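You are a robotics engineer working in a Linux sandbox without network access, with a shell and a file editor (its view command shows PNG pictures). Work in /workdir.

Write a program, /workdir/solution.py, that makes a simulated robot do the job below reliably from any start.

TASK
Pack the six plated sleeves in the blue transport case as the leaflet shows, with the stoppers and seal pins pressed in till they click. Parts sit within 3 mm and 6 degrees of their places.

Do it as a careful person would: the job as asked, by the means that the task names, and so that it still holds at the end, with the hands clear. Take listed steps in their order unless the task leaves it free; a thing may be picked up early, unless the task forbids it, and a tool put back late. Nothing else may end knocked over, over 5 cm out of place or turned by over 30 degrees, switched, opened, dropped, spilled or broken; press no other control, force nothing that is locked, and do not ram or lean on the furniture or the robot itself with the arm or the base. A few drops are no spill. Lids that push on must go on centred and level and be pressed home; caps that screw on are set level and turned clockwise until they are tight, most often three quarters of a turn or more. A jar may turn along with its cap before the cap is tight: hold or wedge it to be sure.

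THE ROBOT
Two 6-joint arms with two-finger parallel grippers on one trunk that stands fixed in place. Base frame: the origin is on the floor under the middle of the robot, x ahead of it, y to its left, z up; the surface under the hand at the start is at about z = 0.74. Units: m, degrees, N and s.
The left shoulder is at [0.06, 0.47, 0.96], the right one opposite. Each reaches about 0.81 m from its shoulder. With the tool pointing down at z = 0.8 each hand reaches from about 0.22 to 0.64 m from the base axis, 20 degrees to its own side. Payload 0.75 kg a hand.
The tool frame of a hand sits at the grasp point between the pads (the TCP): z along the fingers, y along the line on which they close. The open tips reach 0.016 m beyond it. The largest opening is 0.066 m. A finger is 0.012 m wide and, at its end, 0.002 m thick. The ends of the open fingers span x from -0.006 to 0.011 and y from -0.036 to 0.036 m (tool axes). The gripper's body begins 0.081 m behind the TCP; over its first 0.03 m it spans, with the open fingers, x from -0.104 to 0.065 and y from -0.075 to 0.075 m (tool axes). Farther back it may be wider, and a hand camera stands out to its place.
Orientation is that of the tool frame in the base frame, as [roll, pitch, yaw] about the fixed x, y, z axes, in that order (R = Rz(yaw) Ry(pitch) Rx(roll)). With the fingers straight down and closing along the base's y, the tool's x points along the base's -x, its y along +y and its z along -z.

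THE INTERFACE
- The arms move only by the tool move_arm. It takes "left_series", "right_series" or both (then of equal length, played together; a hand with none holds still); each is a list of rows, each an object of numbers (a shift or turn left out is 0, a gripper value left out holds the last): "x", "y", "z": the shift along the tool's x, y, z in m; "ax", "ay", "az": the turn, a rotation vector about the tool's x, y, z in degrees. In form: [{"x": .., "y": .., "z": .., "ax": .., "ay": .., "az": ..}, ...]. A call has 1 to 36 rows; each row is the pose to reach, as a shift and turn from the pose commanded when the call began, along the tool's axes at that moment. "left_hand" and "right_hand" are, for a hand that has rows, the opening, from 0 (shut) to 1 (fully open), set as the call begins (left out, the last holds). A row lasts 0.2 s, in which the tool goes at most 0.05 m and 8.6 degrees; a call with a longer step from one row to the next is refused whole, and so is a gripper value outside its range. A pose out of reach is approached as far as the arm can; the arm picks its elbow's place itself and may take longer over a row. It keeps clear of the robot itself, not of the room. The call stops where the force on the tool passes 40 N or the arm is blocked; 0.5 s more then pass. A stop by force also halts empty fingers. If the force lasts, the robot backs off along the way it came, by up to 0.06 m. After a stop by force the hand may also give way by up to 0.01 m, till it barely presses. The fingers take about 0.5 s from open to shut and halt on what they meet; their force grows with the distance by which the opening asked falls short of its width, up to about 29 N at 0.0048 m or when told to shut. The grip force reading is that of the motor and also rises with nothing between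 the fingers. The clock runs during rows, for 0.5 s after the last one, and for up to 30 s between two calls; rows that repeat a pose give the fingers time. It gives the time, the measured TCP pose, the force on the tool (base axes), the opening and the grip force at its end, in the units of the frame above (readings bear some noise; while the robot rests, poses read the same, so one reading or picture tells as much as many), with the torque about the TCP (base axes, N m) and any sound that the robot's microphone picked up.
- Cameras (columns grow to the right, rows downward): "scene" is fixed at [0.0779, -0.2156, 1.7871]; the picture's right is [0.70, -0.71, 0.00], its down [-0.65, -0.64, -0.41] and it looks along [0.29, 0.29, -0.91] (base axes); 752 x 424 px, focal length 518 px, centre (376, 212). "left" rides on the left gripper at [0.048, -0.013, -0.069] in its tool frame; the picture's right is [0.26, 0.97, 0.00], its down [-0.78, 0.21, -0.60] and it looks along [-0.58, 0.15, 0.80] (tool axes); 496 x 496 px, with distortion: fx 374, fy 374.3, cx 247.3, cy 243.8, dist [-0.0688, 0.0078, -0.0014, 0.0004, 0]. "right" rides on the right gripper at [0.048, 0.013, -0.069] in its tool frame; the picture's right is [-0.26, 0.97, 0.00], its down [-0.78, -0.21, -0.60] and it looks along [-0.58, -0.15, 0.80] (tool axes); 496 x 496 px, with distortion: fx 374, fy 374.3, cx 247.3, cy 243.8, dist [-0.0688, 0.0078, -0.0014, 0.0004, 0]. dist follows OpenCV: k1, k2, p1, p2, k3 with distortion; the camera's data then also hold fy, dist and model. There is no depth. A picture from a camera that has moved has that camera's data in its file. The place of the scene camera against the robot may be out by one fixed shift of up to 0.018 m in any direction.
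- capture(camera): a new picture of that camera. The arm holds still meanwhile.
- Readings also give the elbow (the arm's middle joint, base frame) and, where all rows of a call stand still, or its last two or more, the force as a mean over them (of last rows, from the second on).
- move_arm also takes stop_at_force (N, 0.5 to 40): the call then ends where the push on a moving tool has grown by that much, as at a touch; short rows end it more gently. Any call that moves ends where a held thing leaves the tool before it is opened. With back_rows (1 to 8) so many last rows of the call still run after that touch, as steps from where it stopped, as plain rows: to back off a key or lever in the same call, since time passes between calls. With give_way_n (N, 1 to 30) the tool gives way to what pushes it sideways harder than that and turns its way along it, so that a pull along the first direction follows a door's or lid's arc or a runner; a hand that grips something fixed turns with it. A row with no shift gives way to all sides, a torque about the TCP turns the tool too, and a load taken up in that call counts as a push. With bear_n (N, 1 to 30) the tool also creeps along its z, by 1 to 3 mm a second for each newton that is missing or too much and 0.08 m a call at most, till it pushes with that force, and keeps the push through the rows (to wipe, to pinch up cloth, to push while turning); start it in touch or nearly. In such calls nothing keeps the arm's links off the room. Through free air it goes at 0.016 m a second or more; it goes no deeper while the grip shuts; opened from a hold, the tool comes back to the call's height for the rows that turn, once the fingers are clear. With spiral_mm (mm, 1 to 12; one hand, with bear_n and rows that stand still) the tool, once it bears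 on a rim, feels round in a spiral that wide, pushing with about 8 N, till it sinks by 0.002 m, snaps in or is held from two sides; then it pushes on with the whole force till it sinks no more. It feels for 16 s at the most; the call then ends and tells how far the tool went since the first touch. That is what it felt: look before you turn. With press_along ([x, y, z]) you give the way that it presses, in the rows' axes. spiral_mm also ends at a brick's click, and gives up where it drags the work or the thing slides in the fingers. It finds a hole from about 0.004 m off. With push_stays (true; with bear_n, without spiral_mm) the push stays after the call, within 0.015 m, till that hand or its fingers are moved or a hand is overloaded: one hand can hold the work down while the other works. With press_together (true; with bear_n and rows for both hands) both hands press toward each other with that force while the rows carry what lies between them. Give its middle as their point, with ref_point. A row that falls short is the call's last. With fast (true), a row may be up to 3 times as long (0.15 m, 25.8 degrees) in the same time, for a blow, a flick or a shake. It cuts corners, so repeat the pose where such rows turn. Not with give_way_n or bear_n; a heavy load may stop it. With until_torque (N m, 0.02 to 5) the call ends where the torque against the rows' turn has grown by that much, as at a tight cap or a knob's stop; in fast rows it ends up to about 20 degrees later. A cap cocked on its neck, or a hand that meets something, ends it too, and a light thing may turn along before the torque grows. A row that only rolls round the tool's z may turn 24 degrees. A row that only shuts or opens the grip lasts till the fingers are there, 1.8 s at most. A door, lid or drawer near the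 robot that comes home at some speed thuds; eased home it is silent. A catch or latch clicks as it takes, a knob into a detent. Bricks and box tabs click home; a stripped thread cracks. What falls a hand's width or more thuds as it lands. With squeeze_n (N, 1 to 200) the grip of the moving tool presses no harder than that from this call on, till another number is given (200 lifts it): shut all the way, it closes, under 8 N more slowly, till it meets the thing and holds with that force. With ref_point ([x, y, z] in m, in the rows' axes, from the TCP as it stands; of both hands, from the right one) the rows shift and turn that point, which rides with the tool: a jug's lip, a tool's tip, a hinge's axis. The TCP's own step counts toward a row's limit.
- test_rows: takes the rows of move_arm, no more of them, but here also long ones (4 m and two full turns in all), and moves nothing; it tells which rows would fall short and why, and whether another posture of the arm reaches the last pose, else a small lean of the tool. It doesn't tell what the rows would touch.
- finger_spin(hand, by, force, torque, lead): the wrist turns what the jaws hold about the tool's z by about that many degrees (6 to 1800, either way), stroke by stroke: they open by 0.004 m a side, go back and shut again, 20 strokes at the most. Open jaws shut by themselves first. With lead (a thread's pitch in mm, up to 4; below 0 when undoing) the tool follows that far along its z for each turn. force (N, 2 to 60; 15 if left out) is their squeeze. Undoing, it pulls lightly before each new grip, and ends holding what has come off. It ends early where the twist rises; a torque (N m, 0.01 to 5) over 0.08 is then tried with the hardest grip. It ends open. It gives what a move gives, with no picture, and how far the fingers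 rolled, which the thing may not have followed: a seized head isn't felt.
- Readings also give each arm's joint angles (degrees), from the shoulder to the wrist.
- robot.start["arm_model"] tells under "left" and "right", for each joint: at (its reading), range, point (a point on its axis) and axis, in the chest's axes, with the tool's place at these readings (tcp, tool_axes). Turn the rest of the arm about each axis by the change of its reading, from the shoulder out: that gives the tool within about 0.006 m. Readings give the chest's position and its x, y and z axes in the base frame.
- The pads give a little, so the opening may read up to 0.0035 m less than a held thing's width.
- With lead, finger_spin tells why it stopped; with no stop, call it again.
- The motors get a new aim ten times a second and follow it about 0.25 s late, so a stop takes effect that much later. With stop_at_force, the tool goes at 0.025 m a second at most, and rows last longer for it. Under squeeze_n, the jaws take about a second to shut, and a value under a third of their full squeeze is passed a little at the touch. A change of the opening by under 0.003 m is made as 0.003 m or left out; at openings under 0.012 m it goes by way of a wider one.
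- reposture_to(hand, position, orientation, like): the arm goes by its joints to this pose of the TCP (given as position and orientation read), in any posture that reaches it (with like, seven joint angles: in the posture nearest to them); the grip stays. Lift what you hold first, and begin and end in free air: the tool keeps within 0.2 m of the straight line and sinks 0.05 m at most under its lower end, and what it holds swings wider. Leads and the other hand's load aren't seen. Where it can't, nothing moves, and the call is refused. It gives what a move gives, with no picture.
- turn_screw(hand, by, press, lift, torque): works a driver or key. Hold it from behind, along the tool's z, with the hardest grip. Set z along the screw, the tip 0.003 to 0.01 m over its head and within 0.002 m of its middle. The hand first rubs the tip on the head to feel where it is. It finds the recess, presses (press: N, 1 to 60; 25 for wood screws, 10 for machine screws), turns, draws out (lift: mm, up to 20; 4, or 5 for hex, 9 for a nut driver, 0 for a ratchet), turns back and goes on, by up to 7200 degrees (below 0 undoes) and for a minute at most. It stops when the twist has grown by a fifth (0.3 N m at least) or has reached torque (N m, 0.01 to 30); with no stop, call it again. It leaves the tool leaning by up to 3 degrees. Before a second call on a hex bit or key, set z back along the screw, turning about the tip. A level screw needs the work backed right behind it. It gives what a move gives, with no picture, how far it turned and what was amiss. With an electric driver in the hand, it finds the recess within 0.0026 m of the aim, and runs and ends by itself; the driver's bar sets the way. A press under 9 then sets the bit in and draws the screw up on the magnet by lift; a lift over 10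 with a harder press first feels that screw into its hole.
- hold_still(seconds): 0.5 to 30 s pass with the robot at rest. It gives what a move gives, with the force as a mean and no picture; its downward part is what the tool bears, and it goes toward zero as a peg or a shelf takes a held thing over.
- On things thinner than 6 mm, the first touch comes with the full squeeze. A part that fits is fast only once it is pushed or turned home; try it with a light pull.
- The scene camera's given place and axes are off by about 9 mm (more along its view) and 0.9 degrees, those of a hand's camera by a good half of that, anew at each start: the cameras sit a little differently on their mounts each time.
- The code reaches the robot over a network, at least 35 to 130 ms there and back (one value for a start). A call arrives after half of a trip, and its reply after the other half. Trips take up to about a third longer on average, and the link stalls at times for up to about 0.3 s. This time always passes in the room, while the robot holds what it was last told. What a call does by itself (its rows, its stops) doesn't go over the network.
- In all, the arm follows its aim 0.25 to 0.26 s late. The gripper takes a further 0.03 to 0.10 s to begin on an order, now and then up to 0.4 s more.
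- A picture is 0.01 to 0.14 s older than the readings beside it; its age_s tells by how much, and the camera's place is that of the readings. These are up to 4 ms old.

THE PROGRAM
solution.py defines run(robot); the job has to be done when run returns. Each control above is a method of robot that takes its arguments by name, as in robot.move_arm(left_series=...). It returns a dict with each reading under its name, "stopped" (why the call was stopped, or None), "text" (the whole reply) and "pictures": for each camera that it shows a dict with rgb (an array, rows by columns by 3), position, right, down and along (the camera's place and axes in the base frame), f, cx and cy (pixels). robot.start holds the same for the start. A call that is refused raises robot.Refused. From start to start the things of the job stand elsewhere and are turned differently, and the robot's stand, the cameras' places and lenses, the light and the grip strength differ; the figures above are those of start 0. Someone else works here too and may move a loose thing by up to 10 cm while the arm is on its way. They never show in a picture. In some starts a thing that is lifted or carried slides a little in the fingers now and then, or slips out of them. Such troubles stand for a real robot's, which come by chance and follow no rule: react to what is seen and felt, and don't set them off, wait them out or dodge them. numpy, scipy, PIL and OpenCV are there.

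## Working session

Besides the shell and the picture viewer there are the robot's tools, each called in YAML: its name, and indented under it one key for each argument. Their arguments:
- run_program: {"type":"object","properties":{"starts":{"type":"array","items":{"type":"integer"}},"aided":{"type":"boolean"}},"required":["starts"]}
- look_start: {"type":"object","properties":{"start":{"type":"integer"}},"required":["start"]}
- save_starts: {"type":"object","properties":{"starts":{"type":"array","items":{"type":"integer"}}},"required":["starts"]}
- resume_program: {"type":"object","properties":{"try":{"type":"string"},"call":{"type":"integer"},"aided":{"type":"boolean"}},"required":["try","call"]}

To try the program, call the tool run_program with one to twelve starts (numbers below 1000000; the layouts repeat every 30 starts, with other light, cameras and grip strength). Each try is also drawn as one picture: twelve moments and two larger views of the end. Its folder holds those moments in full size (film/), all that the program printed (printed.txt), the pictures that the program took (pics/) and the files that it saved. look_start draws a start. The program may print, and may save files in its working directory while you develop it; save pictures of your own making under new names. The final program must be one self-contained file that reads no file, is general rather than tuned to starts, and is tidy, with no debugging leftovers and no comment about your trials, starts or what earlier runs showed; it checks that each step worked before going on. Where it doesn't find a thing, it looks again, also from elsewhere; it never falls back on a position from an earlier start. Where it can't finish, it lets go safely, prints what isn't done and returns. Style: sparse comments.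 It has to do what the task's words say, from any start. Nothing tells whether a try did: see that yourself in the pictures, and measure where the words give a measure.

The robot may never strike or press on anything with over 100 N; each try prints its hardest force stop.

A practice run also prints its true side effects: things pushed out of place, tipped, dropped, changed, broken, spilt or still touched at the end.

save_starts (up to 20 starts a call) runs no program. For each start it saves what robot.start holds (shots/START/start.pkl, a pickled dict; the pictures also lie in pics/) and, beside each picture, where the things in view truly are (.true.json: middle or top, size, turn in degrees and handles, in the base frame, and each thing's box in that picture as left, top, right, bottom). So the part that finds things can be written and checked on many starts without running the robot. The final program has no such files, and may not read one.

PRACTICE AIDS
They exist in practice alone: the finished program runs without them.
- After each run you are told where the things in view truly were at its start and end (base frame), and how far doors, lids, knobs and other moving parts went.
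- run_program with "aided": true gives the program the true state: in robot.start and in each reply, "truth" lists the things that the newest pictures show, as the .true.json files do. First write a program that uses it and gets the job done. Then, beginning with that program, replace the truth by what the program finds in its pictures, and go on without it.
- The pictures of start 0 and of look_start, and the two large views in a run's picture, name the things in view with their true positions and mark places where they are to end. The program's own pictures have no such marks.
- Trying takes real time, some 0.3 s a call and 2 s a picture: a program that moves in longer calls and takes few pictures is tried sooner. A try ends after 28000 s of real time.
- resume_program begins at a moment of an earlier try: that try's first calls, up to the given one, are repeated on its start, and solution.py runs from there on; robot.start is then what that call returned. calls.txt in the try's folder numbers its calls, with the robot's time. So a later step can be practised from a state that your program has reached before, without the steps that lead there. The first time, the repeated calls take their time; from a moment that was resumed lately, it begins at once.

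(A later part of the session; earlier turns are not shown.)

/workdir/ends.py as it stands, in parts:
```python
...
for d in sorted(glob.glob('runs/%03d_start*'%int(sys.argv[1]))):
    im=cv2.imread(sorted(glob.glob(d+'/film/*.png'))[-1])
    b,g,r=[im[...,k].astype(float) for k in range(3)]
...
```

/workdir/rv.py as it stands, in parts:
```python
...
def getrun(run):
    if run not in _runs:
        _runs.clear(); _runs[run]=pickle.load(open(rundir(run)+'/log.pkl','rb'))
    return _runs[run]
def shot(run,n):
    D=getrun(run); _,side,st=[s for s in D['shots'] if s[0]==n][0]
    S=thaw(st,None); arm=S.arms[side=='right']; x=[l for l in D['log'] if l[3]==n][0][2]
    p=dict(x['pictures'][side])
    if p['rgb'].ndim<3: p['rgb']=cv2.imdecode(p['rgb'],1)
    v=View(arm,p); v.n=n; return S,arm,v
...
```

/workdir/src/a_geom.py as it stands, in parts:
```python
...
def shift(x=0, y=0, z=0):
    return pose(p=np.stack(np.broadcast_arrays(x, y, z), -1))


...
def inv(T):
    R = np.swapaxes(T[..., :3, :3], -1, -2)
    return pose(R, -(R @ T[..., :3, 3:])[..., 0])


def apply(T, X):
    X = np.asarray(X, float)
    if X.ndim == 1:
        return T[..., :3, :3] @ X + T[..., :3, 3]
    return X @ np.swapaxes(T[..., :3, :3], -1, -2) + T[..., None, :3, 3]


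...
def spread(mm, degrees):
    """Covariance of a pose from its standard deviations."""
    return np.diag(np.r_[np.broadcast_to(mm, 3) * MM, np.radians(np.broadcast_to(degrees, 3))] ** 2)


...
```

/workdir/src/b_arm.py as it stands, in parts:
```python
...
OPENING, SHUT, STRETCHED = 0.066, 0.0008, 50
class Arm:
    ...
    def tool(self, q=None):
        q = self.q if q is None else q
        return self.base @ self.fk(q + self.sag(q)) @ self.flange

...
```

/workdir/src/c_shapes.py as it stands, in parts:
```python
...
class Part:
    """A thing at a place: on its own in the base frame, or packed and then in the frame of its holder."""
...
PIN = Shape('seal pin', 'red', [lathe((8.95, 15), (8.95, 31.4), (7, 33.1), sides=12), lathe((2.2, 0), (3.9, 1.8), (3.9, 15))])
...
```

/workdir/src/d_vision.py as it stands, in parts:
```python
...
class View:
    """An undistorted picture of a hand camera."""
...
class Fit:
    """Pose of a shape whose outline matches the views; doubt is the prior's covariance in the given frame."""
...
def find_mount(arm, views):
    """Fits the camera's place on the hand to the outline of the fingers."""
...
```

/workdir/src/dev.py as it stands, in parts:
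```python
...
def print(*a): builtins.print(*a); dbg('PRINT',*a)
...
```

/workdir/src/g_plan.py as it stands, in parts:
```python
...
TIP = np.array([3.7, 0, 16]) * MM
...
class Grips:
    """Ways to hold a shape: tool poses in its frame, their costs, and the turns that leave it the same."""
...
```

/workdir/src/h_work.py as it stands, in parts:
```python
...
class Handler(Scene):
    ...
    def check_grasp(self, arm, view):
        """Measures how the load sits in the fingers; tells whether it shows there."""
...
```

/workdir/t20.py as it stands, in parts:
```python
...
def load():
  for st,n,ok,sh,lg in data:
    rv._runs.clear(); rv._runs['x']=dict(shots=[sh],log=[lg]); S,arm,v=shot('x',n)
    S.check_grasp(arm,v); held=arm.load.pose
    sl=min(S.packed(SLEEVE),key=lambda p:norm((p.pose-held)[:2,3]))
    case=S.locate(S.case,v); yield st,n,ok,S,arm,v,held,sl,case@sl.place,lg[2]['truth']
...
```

View /workdir/runs/044_start121/film.png

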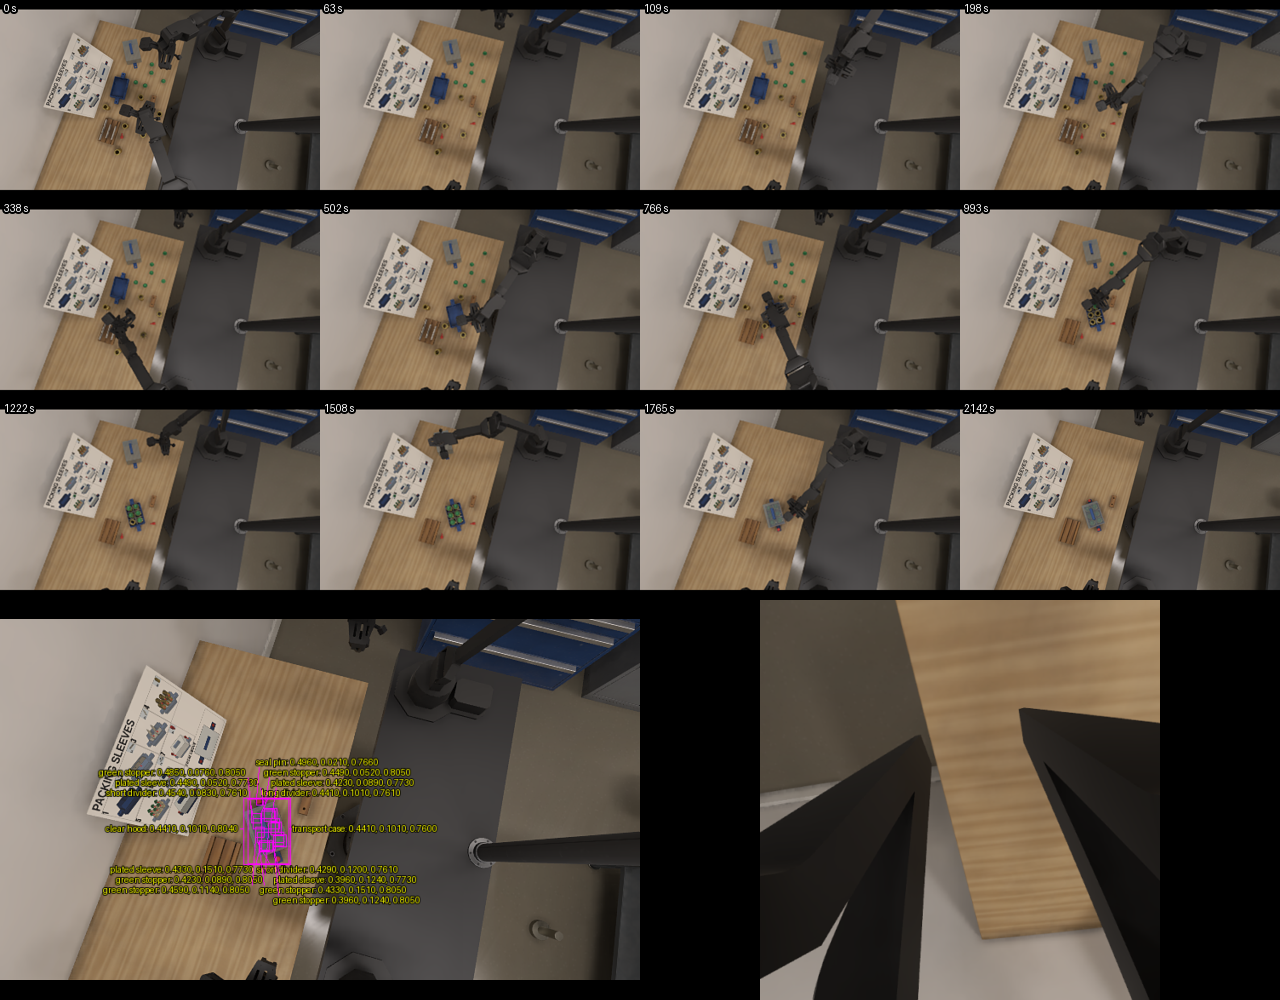

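```bash
cd /workdir && sed -n '895,1151p' runs/044_start121/calls.txt | awk '{printf "%s:%s:%s ", $1,$2,substr($4,1,3)} END{print ""}'; ls runs/044_start121/pics/*.png | tail -36 | xargs -n1 basename | tr '\n' ' '; python3 - <<'E'
import glob,cv2,numpy as np,os
fs=sorted(glob.glob('/workdir/runs/044_start121/pics/*.png'),key=lambda f:int(os.path.basename(f).split('_')[0]))[-36:]
ims=[]
for f in fs:
    im=cv2.resize(cv2.imread(f),(260,260),interpolation=cv2.INTER_AREA); cv2.putText(im,os.path.basename(f)[:-4],(4,16),0,.55,(255,255,255),2); ims.append(im)
cv2.imwrite('/workdir/v/a.png',np.vstack([np.hstack(ims[i:i+6]) for i in range(0,36,6)]))
E
```

```text
895:1780.5:mov 896:1781.7:mov 897:1784.6:mov 898:1789.5:mov 899:1789.5:cap 900:1797.1:mov 901:1797.2:cap 902:1799.0:mov 903:1799.0:cap 904:1800.2:mov 905:1801.4:mov 906:1802.6:mov 907:1805.2:mov 908:1806.4:mov 909:1807.5:mov 910:1810.3:mov 911:1810.4:cap 912:1818.3:mov 913:1819.0:mov 914:1819.1:cap 915:1820.4:mov 916:1821.6:mov 917:1822.8:mov 918:1823.9:mov 919:1825.1:mov 920:1826.1:mov 921:1827.1:mov 922:1828.0:mov 923:1829.3:mov 924:1830.3:mov 925:1831.3:mov 926:1832.2:mov 927:1833.2:mov 928:1834.2:mov 929:1835.1:mov 930:1836.5:mov 931:1839.7:mov 932:1840.5:rep 933:1840.6:cap 934:1842.0:mov 935:1843.2:mov 936:1844.4:mov 937:1844.5:cap 938:1845.8:mov 939:1847.0:mov 940:1848.1:mov 941:1849.3:mov 942:1850.5:mov 943:1853.9:mov 944:1854.0:cap 945:1855.3:mov 946:1856.5:mov 947:1857.6:mov 948:1858.8:mov 949:1860.0:mov 950:1861.2:mov 951:1862.3:mov 952:1863.3:mov 953:1864.3:mov 954:1865.3:mov 955:1866.2:mov 956:1867.2:mov 957:1868.2:mov 958:1869.2:mov 959:1870.2:mov 960:1871.5:mov 961:1874.5:mov 962:1875.3:rep 963:1875.4:cap 964:1876.7:mov 965:1877.9:mov 966:1879.0:mov 967:1879.1:cap 968:1880.4:mov 969:1881.6:mov 970:1882.8:mov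 971:1883.9:mov 972:1885.1:mov 973:1886.3:mov 974:1887.5:mov 975:1888.7:mov 976:1889.8:mov 977:1891.0:mov 978:1894.5:mov 979:1894.5:cap 980:1895.8:mov 981:1897.0:mov 982:1898.3:mov 983:1898.4:cap 984:1899.7:mov 985:1900.9:mov 986:1902.1:mov 987:1903.3:mov 988:1904.4:mov 989:1907.6:mov 990:1910.4:mov 991:1910.4:cap 992:1911.8:mov 993:1913.0:mov 994:1914.2:mov 995:1917.2:mov 996:1917.3:cap 997:1918.6:mov 998:1919.8:mov 999:1921.0:mov 1000:1922.1:mov 1001:1925.6:mov 1002:1925.7:cap 1003:1926.9:mov 1004:1928.1:mov 1005:1929.3:mov 1006:1930.5:mov 1007:1931.7:mov 1008:1932.8:mov 1009:1934.0:mov 1010:1935.0:mov 1011:1936.0:mov 1012:1937.0:mov 1013:1938.0:mov 1014:1939.0:mov 1015:1940.0:mov 1016:1940.9:mov 1017:1941.9:mov 1018:1942.9:mov 1019:1944.3:mov 1020:1947.4:mov 1021:1948.2:rep 1022:1948.4:cap 1023:1949.7:mov 1024:1950.8:mov 1025:1952.0:mov 1026:1953.4:mov 1027:1954.6:mov 1028:1955.8:mov 1029:1958.8:mov 1030:1958.9:cap 1031:1960.2:mov 1032:1961.3:mov 1033:1962.5:mov 1034:1963.7:mov 1035:1966.9:mov 1036:1970.0:mov 1037:1970.1:cap 1038:1971.4:mov 1039:1972.6:mov 1040:1973.8:mov 1041:1975.0:mov 1042:1976.1:mov 1043:1977.3:mov 1044:1978.5:mov 1045:1979.7:mov 1046:1980.9:mov 1047:1982.0:mov 1048:1983.0:mov 1049:1984.0:mov 1050:1985.0:mov 1051:1985.9:mov 1052:1986.9:mov 1053:1987.9:mov 1054:1988.9:mov 1055:1989.9:mov 1056:1991.3:mov 1057:1994.3:mov 1058:1995.1:rep 1059:1995.2:cap 1060:1996.5:mov 1061:1997.7:mov 1062:1998.8:mov 1063:2000.0:mov 1064:2001.2:mov 1065:2002.4:mov 1066:2003.6:mov 1067:2007.0:mov 1068:2007.1:cap 1069:2008.4:mov 1070:2009.6:mov 1071:2010.7:mov 1072:2011.9:mov 1073:2013.1:mov 1074:2014.3:mov 1075:2015.5:mov 1076:2016.5:mov 1077:2017.4:mov 1078:2018.4:mov 1079:2019.4:mov 1080:2020.3:mov 1081:2021.3:mov 1082:2022.4:mov 1083:2023.9:mov 1084:2026.9:mov 1085:2027.7:rep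 1086:2027.8:cap 1087:2029.1:mov 1088:2030.3:mov 1089:2031.4:mov 1090:2031.5:cap 1091:2032.8:mov 1092:2034.0:mov 1093:2035.2:mov 1094:2036.4:mov 1095:2037.6:mov 1096:2038.7:mov 1097:2039.9:mov 1098:2043.0:mov 1099:2043.0:cap 1100:2044.3:mov 1101:2045.5:mov 1102:2046.7:mov 1103:2047.9:mov 1104:2049.1:mov 1105:2050.3:mov 1106:2051.4:mov 1107:2054.6:mov 1108:2062.8:mov 1109:2063.6:mov 1110:2063.6:cap 1111:2066.1:mov 1112:2067.2:mov 1113:2068.4:mov 1114:2069.6:mov 1115:2072.6:mov 1116:2080.6:mov 1117:2081.6:mov 1118:2081.6:cap 1119:2089.6:mov 1120:2089.7:cap 1121:2091.5:mov 1122:2091.6:cap 1123:2092.8:mov 1124:2094.0:mov 1125:2095.2:mov 1126:2096.3:mov 1127:2098.9:mov 1128:2100.1:mov 1129:2103.1:mov 1130:2103.2:cap 1131:2111.1:mov 1132:2112.0:mov 1133:2112.1:cap 1134:2113.4:mov 1135:2114.6:mov 1136:2115.8:mov 1137:2117.0:mov 1138:2118.2:mov 1139:2119.3:mov 1140:2120.3:mov 1141:2121.3:mov 1142:2122.3:mov 1143:2123.4:mov 1144:2124.7:mov 1145:2125.7:mov 1146:2128.7:mov 1147:2128.8:cap 1148:2129.9:mov 1149:2133.1:mov 1150:2134.3:mov 1151:2142.1:mov 
777_right.png 782_right.png 785_right.png 788_right.png 792_right.png 794_right.png 807_right.png 810_right.png 819_left.png 821_left.png 823_left.png 826_left.png 835_left.png 839_left.png 874_left.png 876_left.png 879_left.png 881_left.png 889_left.png 893_left.png 912_left.png 914_left.png 916_left.png 925_left.png 927_left.png 938_right.png 940_right.png 951_right.png 953_right.png 959_right.png 961_right.png 963_right.png 971_right.png 974_right.png 993_right.png 997_right.png 
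```

View /workdir/v/a.png

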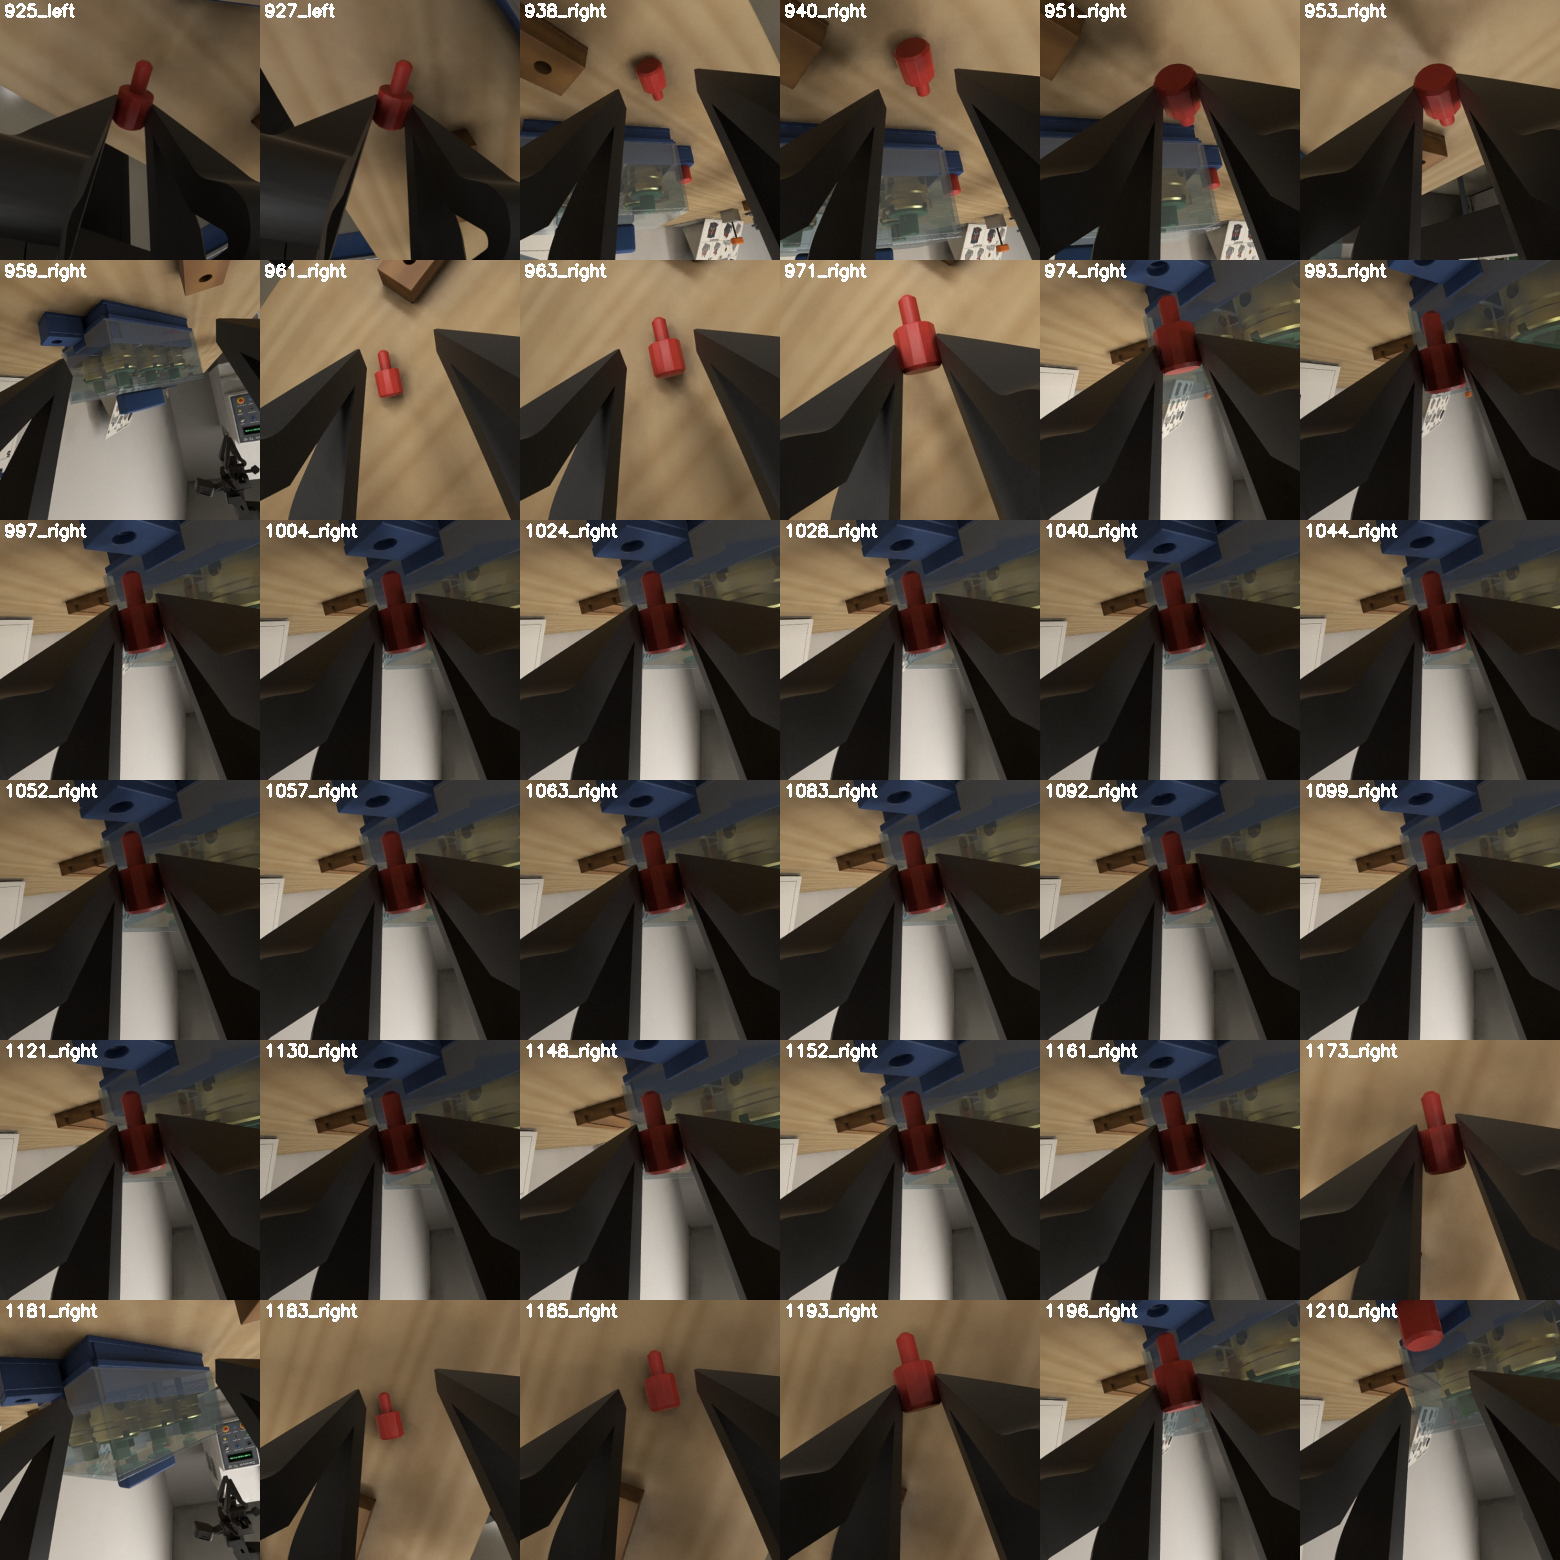

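View /workdir/v/e43.png

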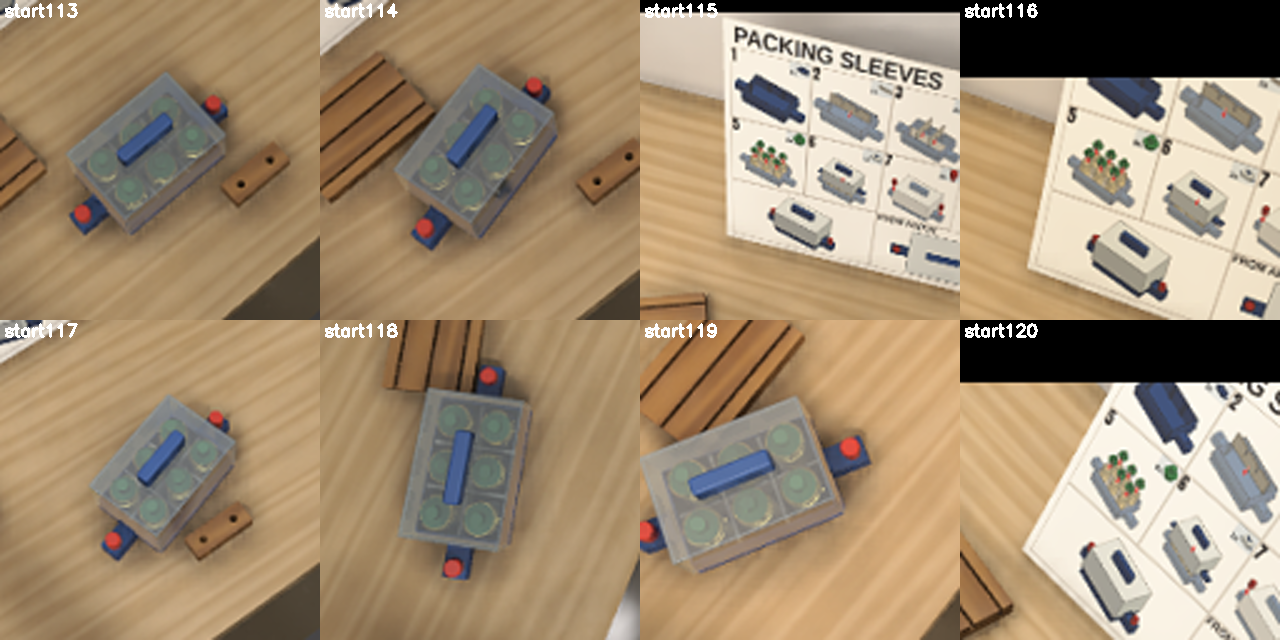

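View /workdir/v/e44.png

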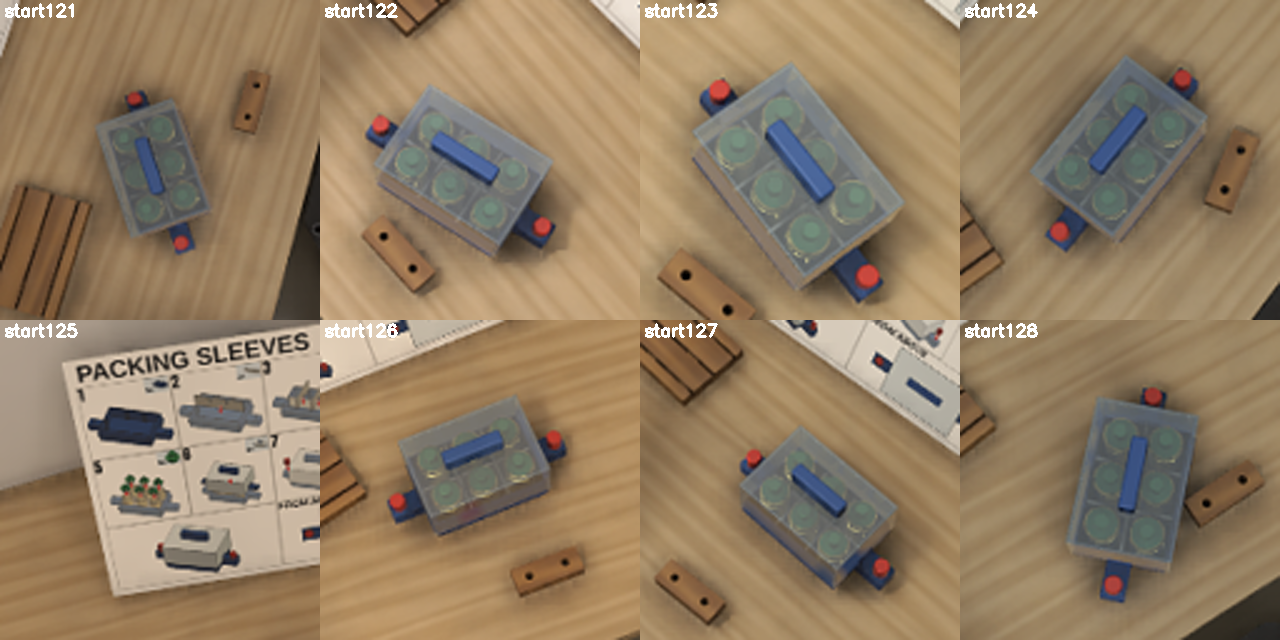

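```bash
cd /workdir && cat st.sh; ls runs/042_start132 | head; f=$(ls runs/042_start132/*.txt runs/042_start132/*.log 2>/dev/null); wc -l $f; python3 - <<'E'
import glob,cv2,numpy as np
ims=[]
for d in ('043_start115','043_start116','043_start120','044_start125'):
    im=cv2.imread(sorted(glob.glob('/workdir/runs/'+d+'/film/*.png'))[-1]); im=cv2.resize(im,(800,int(800*im.shape[0]/im.shape[1])),interpolation=cv2.INTER_CUBIC)
    cv2.putText(im,d,(4,16),0,.55,(255,255,255),2); ims.append(im)
cv2.imwrite('/workdir/v/a.png',np.vstack([np.hstack(ims[:2]),np.hstack(ims[2:])]))
E
grep -n "dbg" src/h_work.py | cut -c1-220
```

```text
#!/usr/bin/env python3
import sys,glob,re,itertools
for d in sorted(glob.glob('/workdir/runs/%03d_*'%int(sys.argv[1])),key=lambda d:int(d.split('start')[1])):
    L=open(d+'/out.txt').read().split('\n'); print('--',d.split('/')[-1],'snaps',sum('heard: snap' in l for l in L),[l[:22] for l in L if l.startswith('end')])
    L=[l.strip()[:120] for l in L if re.search(r'TROUBLE|found|left the tool|passed its|blocked|leant|s body|HOP hood [1-9]|better|thud|^[A-Za-z]*Error|PRINT',l)]
    for k,g in itertools.groupby(L,lambda l:re.sub(r'TROUBLE \d+','',l)):
        g=list(g); print('  ',g[0],'x%d'%len(g) if len(g)>1 else '')
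calls.txt
film
film.png
log.pkl
out.txt
pics
printed.txt
solution.py
 1037 runs/042_start132/calls.txt
  741 runs/042_start132/out.txt
    1 runs/042_start132/printed.txt
 1779 total
61:        dbg('   in hand', view.n, part.shape.name, [(f.hits, f.sought) for f in (same, near, far)], chg(best, part.pose, frame), 'w', arm.width)
105:        dbg('   gripped', arm.width, pr(inv(T @ shift(*TIP)) @ arm.tool() @ shift(*TIP)), 'q', arm.q)
120:        dbg('   squared', arm.width, 'skew', move.skew, 'q', arm.q)
164:            dbg('   off', pr(twist(off)))
177:        dbg('    bring', pr(inv(where) @ arm.tool() @ arm.grasp), 'Fz', arm.force[2])
264:            dbg('   HOP', part.shape.name, k, '%.1f' % (left * 1e3))
282:            dbg('   HOP hood', k, '%.1f' % (left * 1e3))
```

View /workdir/v/a.png

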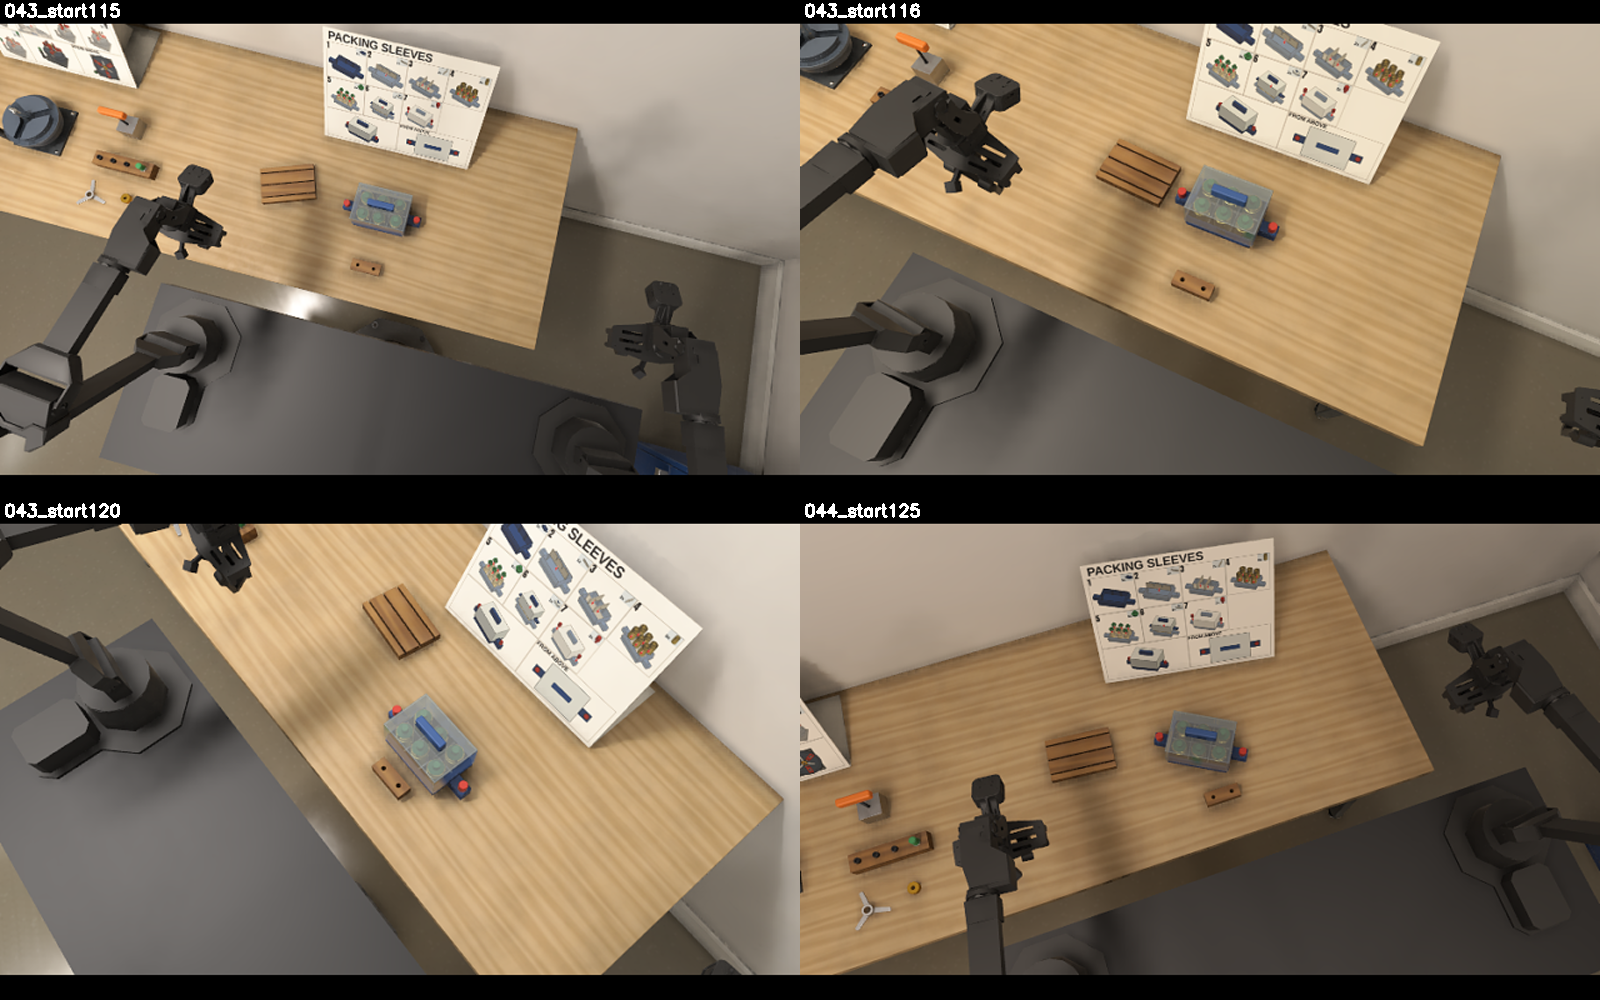

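```bash
cd /workdir && grep -n "TROUBLE" runs/042_start132/out.txt; awk '/TROUBLE 939/{p=NR} {L[NR]=$0} END{for(i=p-42;i<=p+12;i++) print substr(L[i],1,170)}' runs/042_start132/out.txt; echo; grep -h "HOP seal" runs/03[9]_*/out.txt runs/04[0-2]_*/out.txt | awk '{print $4}' | sort | uniq -c; grep -h "HOP seal pin 0" runs/03[9]_*/out.txt runs/04[0-2]_*/out.txt | awk '{print $5}' | sort -n | tr '\n' ' '; sed -n 250,272p src/h_work.py; cat rv.py | head -30
```

```text
666:TROUBLE 939 the seal pin does not click in
   in hand 898 seal pin [(58, 70), (59, 70), (60, 69)] [-0.1 -0.   0.1  0.  -0.3 -0.1] w 0.0166
   measure 898 case 20 32 [ 0.7  2.4  0.6 -0.1  0.   0.9] sd [1.34 2.25 1.18]
   off [-5.2  1.  -2.1 -0.2 -0.  -0. ]
    settle 2 [-0.14  0.45  0.21 -0.49  0.57  0.63]
   in hand 901 seal pin [(59, 70), (60, 69), (59, 68)] [-0.  -0.   0.1  0.  -0.2 -0.1] w 0.0166
   measure 901 case 24 30 [ 0.4  0.5 -0.4 -0.1  0.1  0.4] sd [1.18 1.91 1.09]
   off [-1.1  0.6  0.9 -0.6 -0.8 -0.6]
    settle 6 [ 0.71 -0.08  0.42  0.5   1.1   0.85]
    lower [ 0.49  0.95 14.33] Fz 6.3
    lower [ 1.32  1.86 14.23] Fz 5.0
    lower [ 1.08  1.36 13.66] Fz 6.9
   HOP seal pin 0 15.7
   in hand 912 seal pin [(57, 70), (59, 69), (59, 68)] [-0.1  0.   0.  -0.  -0.1  0. ] w 0.0166
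   measure 912 case 18 30 [ 0.2  0.9 -0.  -0.   0.   0.2] sd [1.23 2.07 1.2 ]
   off [-1.3  0.3 -0.2  0.4 -0.  -0.2]
    settle 2 [0.3  0.03 0.35 0.63 0.27 0.47]
    lower [-0.05  1.74 14.64] Fz 5.1
    lower [ 0.96  2.4  14.45] Fz 4.5
    lower [ 0.82  1.97 14.29] Fz 7.0
   HOP seal pin 1 16.3
   in hand 919 seal pin [(58, 70), (60, 69), (59, 68)] [-0.   0.   0.  -0.   0.1  0. ] w 0.0166
   measure 919 case 18 28 [ 0.   0.3 -0.1 -0.   0.   0.1] sd [1.25 2.1  1.22]
   off [ 0.8 -0.6  2.2 -0.3 -0.4 -0.1]
    settle 2 [ 0.52 -0.41 -1.17  0.61  0.38  0.29]
    lower [-0.65  0.52 12.91] Fz 4.5
    lower [ 0.12  0.85 12.93] Fz 8.5
   HOP seal pin 2 14.9
   in hand 925 seal pin [(59, 70), (60, 70), (58, 68)] [-0.   0.   0.  -0.  -0.1  0. ] w 0.0166
   measure 925 case 22 30 [ 0.4  0.7  0.  -0.   0.  -0.2] sd [1.27 2.18 1.21]
   off [-0.1 -0.2 -1.4  0.3  0.2 -0.2]
    settle 5 [-0.24  0.17 -0.32  0.52  0.95  0.74]
    lower [ 0.16  0.21 14.53] Fz 6.9
    lower [ 1.08  1.1  14.3 ] Fz 6.0
   HOP seal pin 3 16.3
   in hand 934 seal pin [(58, 70), (59, 70), (59, 69)] [-0.  0.  0. -0.  0.  0.] w 0.0166
   measure 934 case 23 32 [ 0.2 -0.4 -0.1  0.   0.   0.1] sd [1.24 2.1  1.2 ]
   off [-1.   0.5 -1.5  0.3  0.4 -0.1]
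    settle 3 [0.15 0.5  0.32 1.   0.12 0.08]
    lower [ 0.76  1.22 14.82] Fz 3.9
    lower [ 0.49  0.96 14.76] Fz 5.9
   HOP seal pin 4 16.8
== call 939 t 1792.0 real 2183 seal pin
TROUBLE 939 the seal pin does not click in
== call 940 t 1795.3 real 2191 seal pin
   right [0.5  0.07 0.79] goal 0 cost 7.8 skew 0 grasp [ 1.3  0.  24. ] tilt 60
   in hand 942 seal pin [(61, 70), (61, 70), (60, 68)] [-0.   0.   0.  -0.   0.1  0. ] w 0.0166
   measure 942 case 22 28 [ 0.1  0.2 -0.2 -0.   0.  -0.1] sd [1.22 2.07 1.2 ]
   off [-0.8  0.2 -0.3  0.1  0.2 -0.1]
    settle 3 [ 0.36 -0.4  -0.63  0.48  0.9   0.57]
    lower [-1.73  0.98 13.5 ] Fz 6.8
    lower [-0.    1.95 13.58] Fz 7.8
   HOP seal pin 5 15.6
   in hand 949 seal pin [(60, 70), (61, 69), (59, 68)] [ 0.   0.   0.  -0.   0.1  0. ] w 0.0166
   measure 949 case 23 31 [ 0.8  0.3  0.  -0.   0.1  0.6] sd [1.24 2.07 1.2 ]
   off [-1.7  1.6 -0.6  0.1  0.2 -0.4]

     62 0
      2 1
      2 2
      2 3
      2 4
      4 5
      2 6
      2 7
4.8 5.1 5.3 6.0 6.0 6.2 6.3 6.6 9.0 9.6 9.6 9.8 9.9 10.0 10.0 10.1 10.2 10.2 10.3 10.3 10.3 10.3 10.4 10.6 10.7 10.9 10.9 11.0 11.1 11.1 11.1 11.2 11.3 11.3 11.3 11.4 11.4 11.5 11.5 11.5 11.5 11.6 11.7 11.7 11.7 11.8 11.8 12.0 12.4 12.5 12.6 12.7 12.7 12.7 12.8 12.9 13.0 13.2 13.2 13.5 14.7 15.7 
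    def press_in(self, move):
        """After each miss it looks again and aims a little aside, since the parts are too light to feel along."""
        arm, part = move.arm, move.part
        inside, pitch = (0.005, 0.0005) if part.shape is STOPPER else (0.014, 0.0011)
        guide = self.case if part.shape is PIN else min(self.packed(SLEEVE), key=lambda s: norm((s.pose - move.target)[:2, 3]))
        arm.snaps = 0
        for k in 5 * (part.failures % 3) + np.arange(5):
            target = self.line_up(move, shift(z=ENTRY[part.shape] + 0.013), guide)
            # A push drifts away from the shoulder.
            inward = apply(turn('z', self.facing(arm, target[:3, 3])), [-0.0005, 0, 0])
            target = shift(*inward) @ spiral(k, pitch) @ target
            self.hold_at(arm, shift(z=ENTRY[part.shape] + 0.003) @ target)
            left = self.lower(arm, shift(z=0.002) @ target) + 0.002
            dbg('   HOP', part.shape.name, k, '%.1f' % (left * 1e3))
            if left < inside:
                arm.press(arm.grasp[:3, 3], left + 0.005)
            if arm.snaps:
                return
        raise Trouble(f'the {part.shape.name} does not click in')

    def cover(self, move):
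        """The hood is seated only if it stops at the right height; where it stands on the rim, it is tried a little aside."""
# rv.py run cols scale call...  : overlay of believed state on the pictures
from devtools import *
import glob,sys
exec('\n'.join(open(f).read() for f in sorted(glob.glob('/workdir/src/[a-z]_*.py'))+['/workdir/src/dev.py']))
Scene.see=_see
del print
def dbg(*a): print(*a)
_runs={}
def rundir(run):
    a,*b=str(run).split('_'); return glob.glob('/workdir/runs/%03d_*%s'%(int(a),'start'+b[0] if b else ''))[0]
def getrun(run):
    if run not in _runs:
        _runs.clear(); _runs[run]=pickle.load(open(rundir(run)+'/log.pkl','rb'))
    return _runs[run]
def shot(run,n):
    D=getrun(run); _,side,st=[s for s in D['shots'] if s[0]==n][0]
    S=thaw(st,None); arm=S.arms[side=='right']; x=[l for l in D['log'] if l[3]==n][0][2]
    p=dict(x['pictures'][side])
    if p['rgb'].ndim<3: p['rgb']=cv2.imdecode(p['rgb'],1)
    v=View(arm,p); v.n=n; return S,arm,v
def draw(run,n,scale=1,raw=False):
    S,arm,v=shot(run,n)
    P=[p for p in S.others() if p.shape is not LEAFLET and apply(v.from_world,p.centre)[2]>0 and norm(p.centre-v.pose[:3,3])<.45]
    im=canvas(v,scale) if raw else overlay(v,P,scale); cv2.putText(im,str(n),(5,20),0,.7,(0,255,0),2); return im
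if __name__=='__main__':
    run,cols,scale=sys.argv[1],int(sys.argv[2]),float(sys.argv[3])
    sheet([draw(run,abs(int(n)),1,int(n)<0) for n in sys.argv[4:]],cols,'v/a.png',scale)
```

```bash
cd /workdir && ls runs/044_start121/pics/*.png | xargs -n1 basename | sort -n | head -22 | tr '\n' ' '; cat runs/044_start121/pics/993_right.json; cat > t_slide.py <<'E'
import rv, json, cv2, numpy as np, glob, os
from rv import *
D=getrun('42_132'); n=[s[0] for s in D['shots'] if s[1]=='right'][-3]
S,arm,v=shot('42_132',n)
d='/workdir/runs/044_start121/pics/'
def pic(name):
    p=json.load(open(d+name+'.json')); p['rgb']=cv2.imread(d+name+'.png')[...,::-1].copy()
    for k,alt in (('f','fx'),): p.setdefault(k,p.get(alt))
    return p
names=sorted((os.path.basename(f)[:-4] for f in glob.glob(d+'*_right.png')),key=lambda s:int(s.split('_')[0]))
arm.woods=[]; views=[]
for name,w in zip(names[1:6],(OPENING,.03,.008,.045,OPENING)):
    arm.width=w; vv=View(arm,pic(name),True); vv.n=0; views.append((vv,w))
print(names[1:6], find_mount(arm,views))
S.parts=[]; arm.width=.0166
for name in names[6:20]: View(arm,pic(name))
part=Part(PIN,np.eye(4)); arm.load=part; S.parts=[part]
best=None
for t in (40,45,50,55,60):
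    g=Grips([(1.5*np.sin(np.radians(t)),0,24,0,t,0)],(0,),17.3,32,30).poses[0]
    vv=View(arm,pic('974_right')); f=Fit(PIN,arm.tool()@inv(g),[vv],[],arm.tool()@shift(*TIP),spread((1.5,.4,1.5),.3),(16,8,4,3),spread(0,0))
    print(t,f.hits,f.sought)
    if best is None or f.merit>best[0]: best=f.merit,g
arm.grasp=inv(best[1])
for name in '971 974 993 997 1004 1024 1040 1063 1161'.split():
    vv=View(arm,pic(name+'_right')); vv.n=int(name); part.pose=arm.tool()@arm.grasp
    S.check_grasp(arm,vv); print(name,'tip in pin frame',(apply(inv(arm.grasp),TIP)*1e3).round(1))
E
python3 t_slide.py 2>&1 | tail -40
```

```text
000_left.png 000_right.png 000_scene.png 008_left.png 011_left.png 013_left.png 016_left.png 018_left.png 022_right.png 025_right.png 027_right.png 030_right.png 032_right.png 036_left.png 039_left.png 041_left.png 044_left.png 046_left.png 049_left.png 051_left.png 055_right.png 058_right.png {"position": [0.4628, -0.0735, 0.8216], "right": [-0.9096, 0.3536, 0.218], "down": [0.2259, -0.0192, 0.974], "along": [0.3486, 0.9352, -0.0624], "f": 374.0, "cx": 247.3, "cy": 243.8, "fy": 374.3, "dist": [-0.0688, 0.0078, -0.0014, 0.0004, 0], "model": "radial", "age_s": 0.041}['022_right', '025_right', '027_right', '030_right', '032_right'] True
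40 35 70
45 38 69
50 51 71
55 44 73
60 47 75
   in hand 971 seal pin [(52, 70), (55, 71), (52, 71)] [-0.  -0.  -0.1  0.   0.7 -0. ] w 0.0166
971 tip in pin frame [ 1.2  0.  23.9]
   in hand 974 seal pin [(52, 70), (53, 70), (43, 71)] [-0.   0.  -0.1 -0.   0.   0. ] w 0.0166
974 tip in pin frame [ 1.2  0.  23.9]
   in hand 993 seal pin [(13, 70), (13, 70), (56, 72)] [-6.3  0.3 -5.3  0.5  8.3 -0. ] w 0.0166
993 tip in pin frame [ 2.5 -0.3 15.8]
   in hand 997 seal pin [(56, 70), (57, 71), (57, 71)] [ 0.  -0.  -0.  -0.  -0.2  0. ] w 0.0166
997 tip in pin frame [ 2.5 -0.2 15.7]
   in hand 1004 seal pin [(54, 69), (57, 71), (55, 70)] [-0. -0. -0. -0. -0.  0.] w 0.0166
1004 tip in pin frame [ 2.5 -0.2 15.7]
   in hand 1024 seal pin [(54, 69), (56, 71), (56, 69)] [-0.  -0.  -0.1 -0.   0.1 -0. ] w 0.0166
1024 tip in pin frame [ 2.6 -0.2 15.7]
   in hand 1040 seal pin [(54, 69), (57, 71), (57, 69)] [ 0.  -0.  -0.1 -0.   0.1 -0. ] w 0.0166
1040 tip in pin frame [ 2.7 -0.2 15.7]
   in hand 1063 seal pin [(54, 69), (55, 71), (55, 70)] [ 0. -0. -0. -0.  0. -0.] w 0.0166
1063 tip in pin frame [ 2.7 -0.2 15.7]
   in hand 1161 seal pin [(53, 68), (58, 71), (56, 71)] [-0.1 -0.  -0.1  0.   0.4 -0. ] w 0.0166
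1161 tip in pin frame [ 2.8 -0.1 15.5]
```

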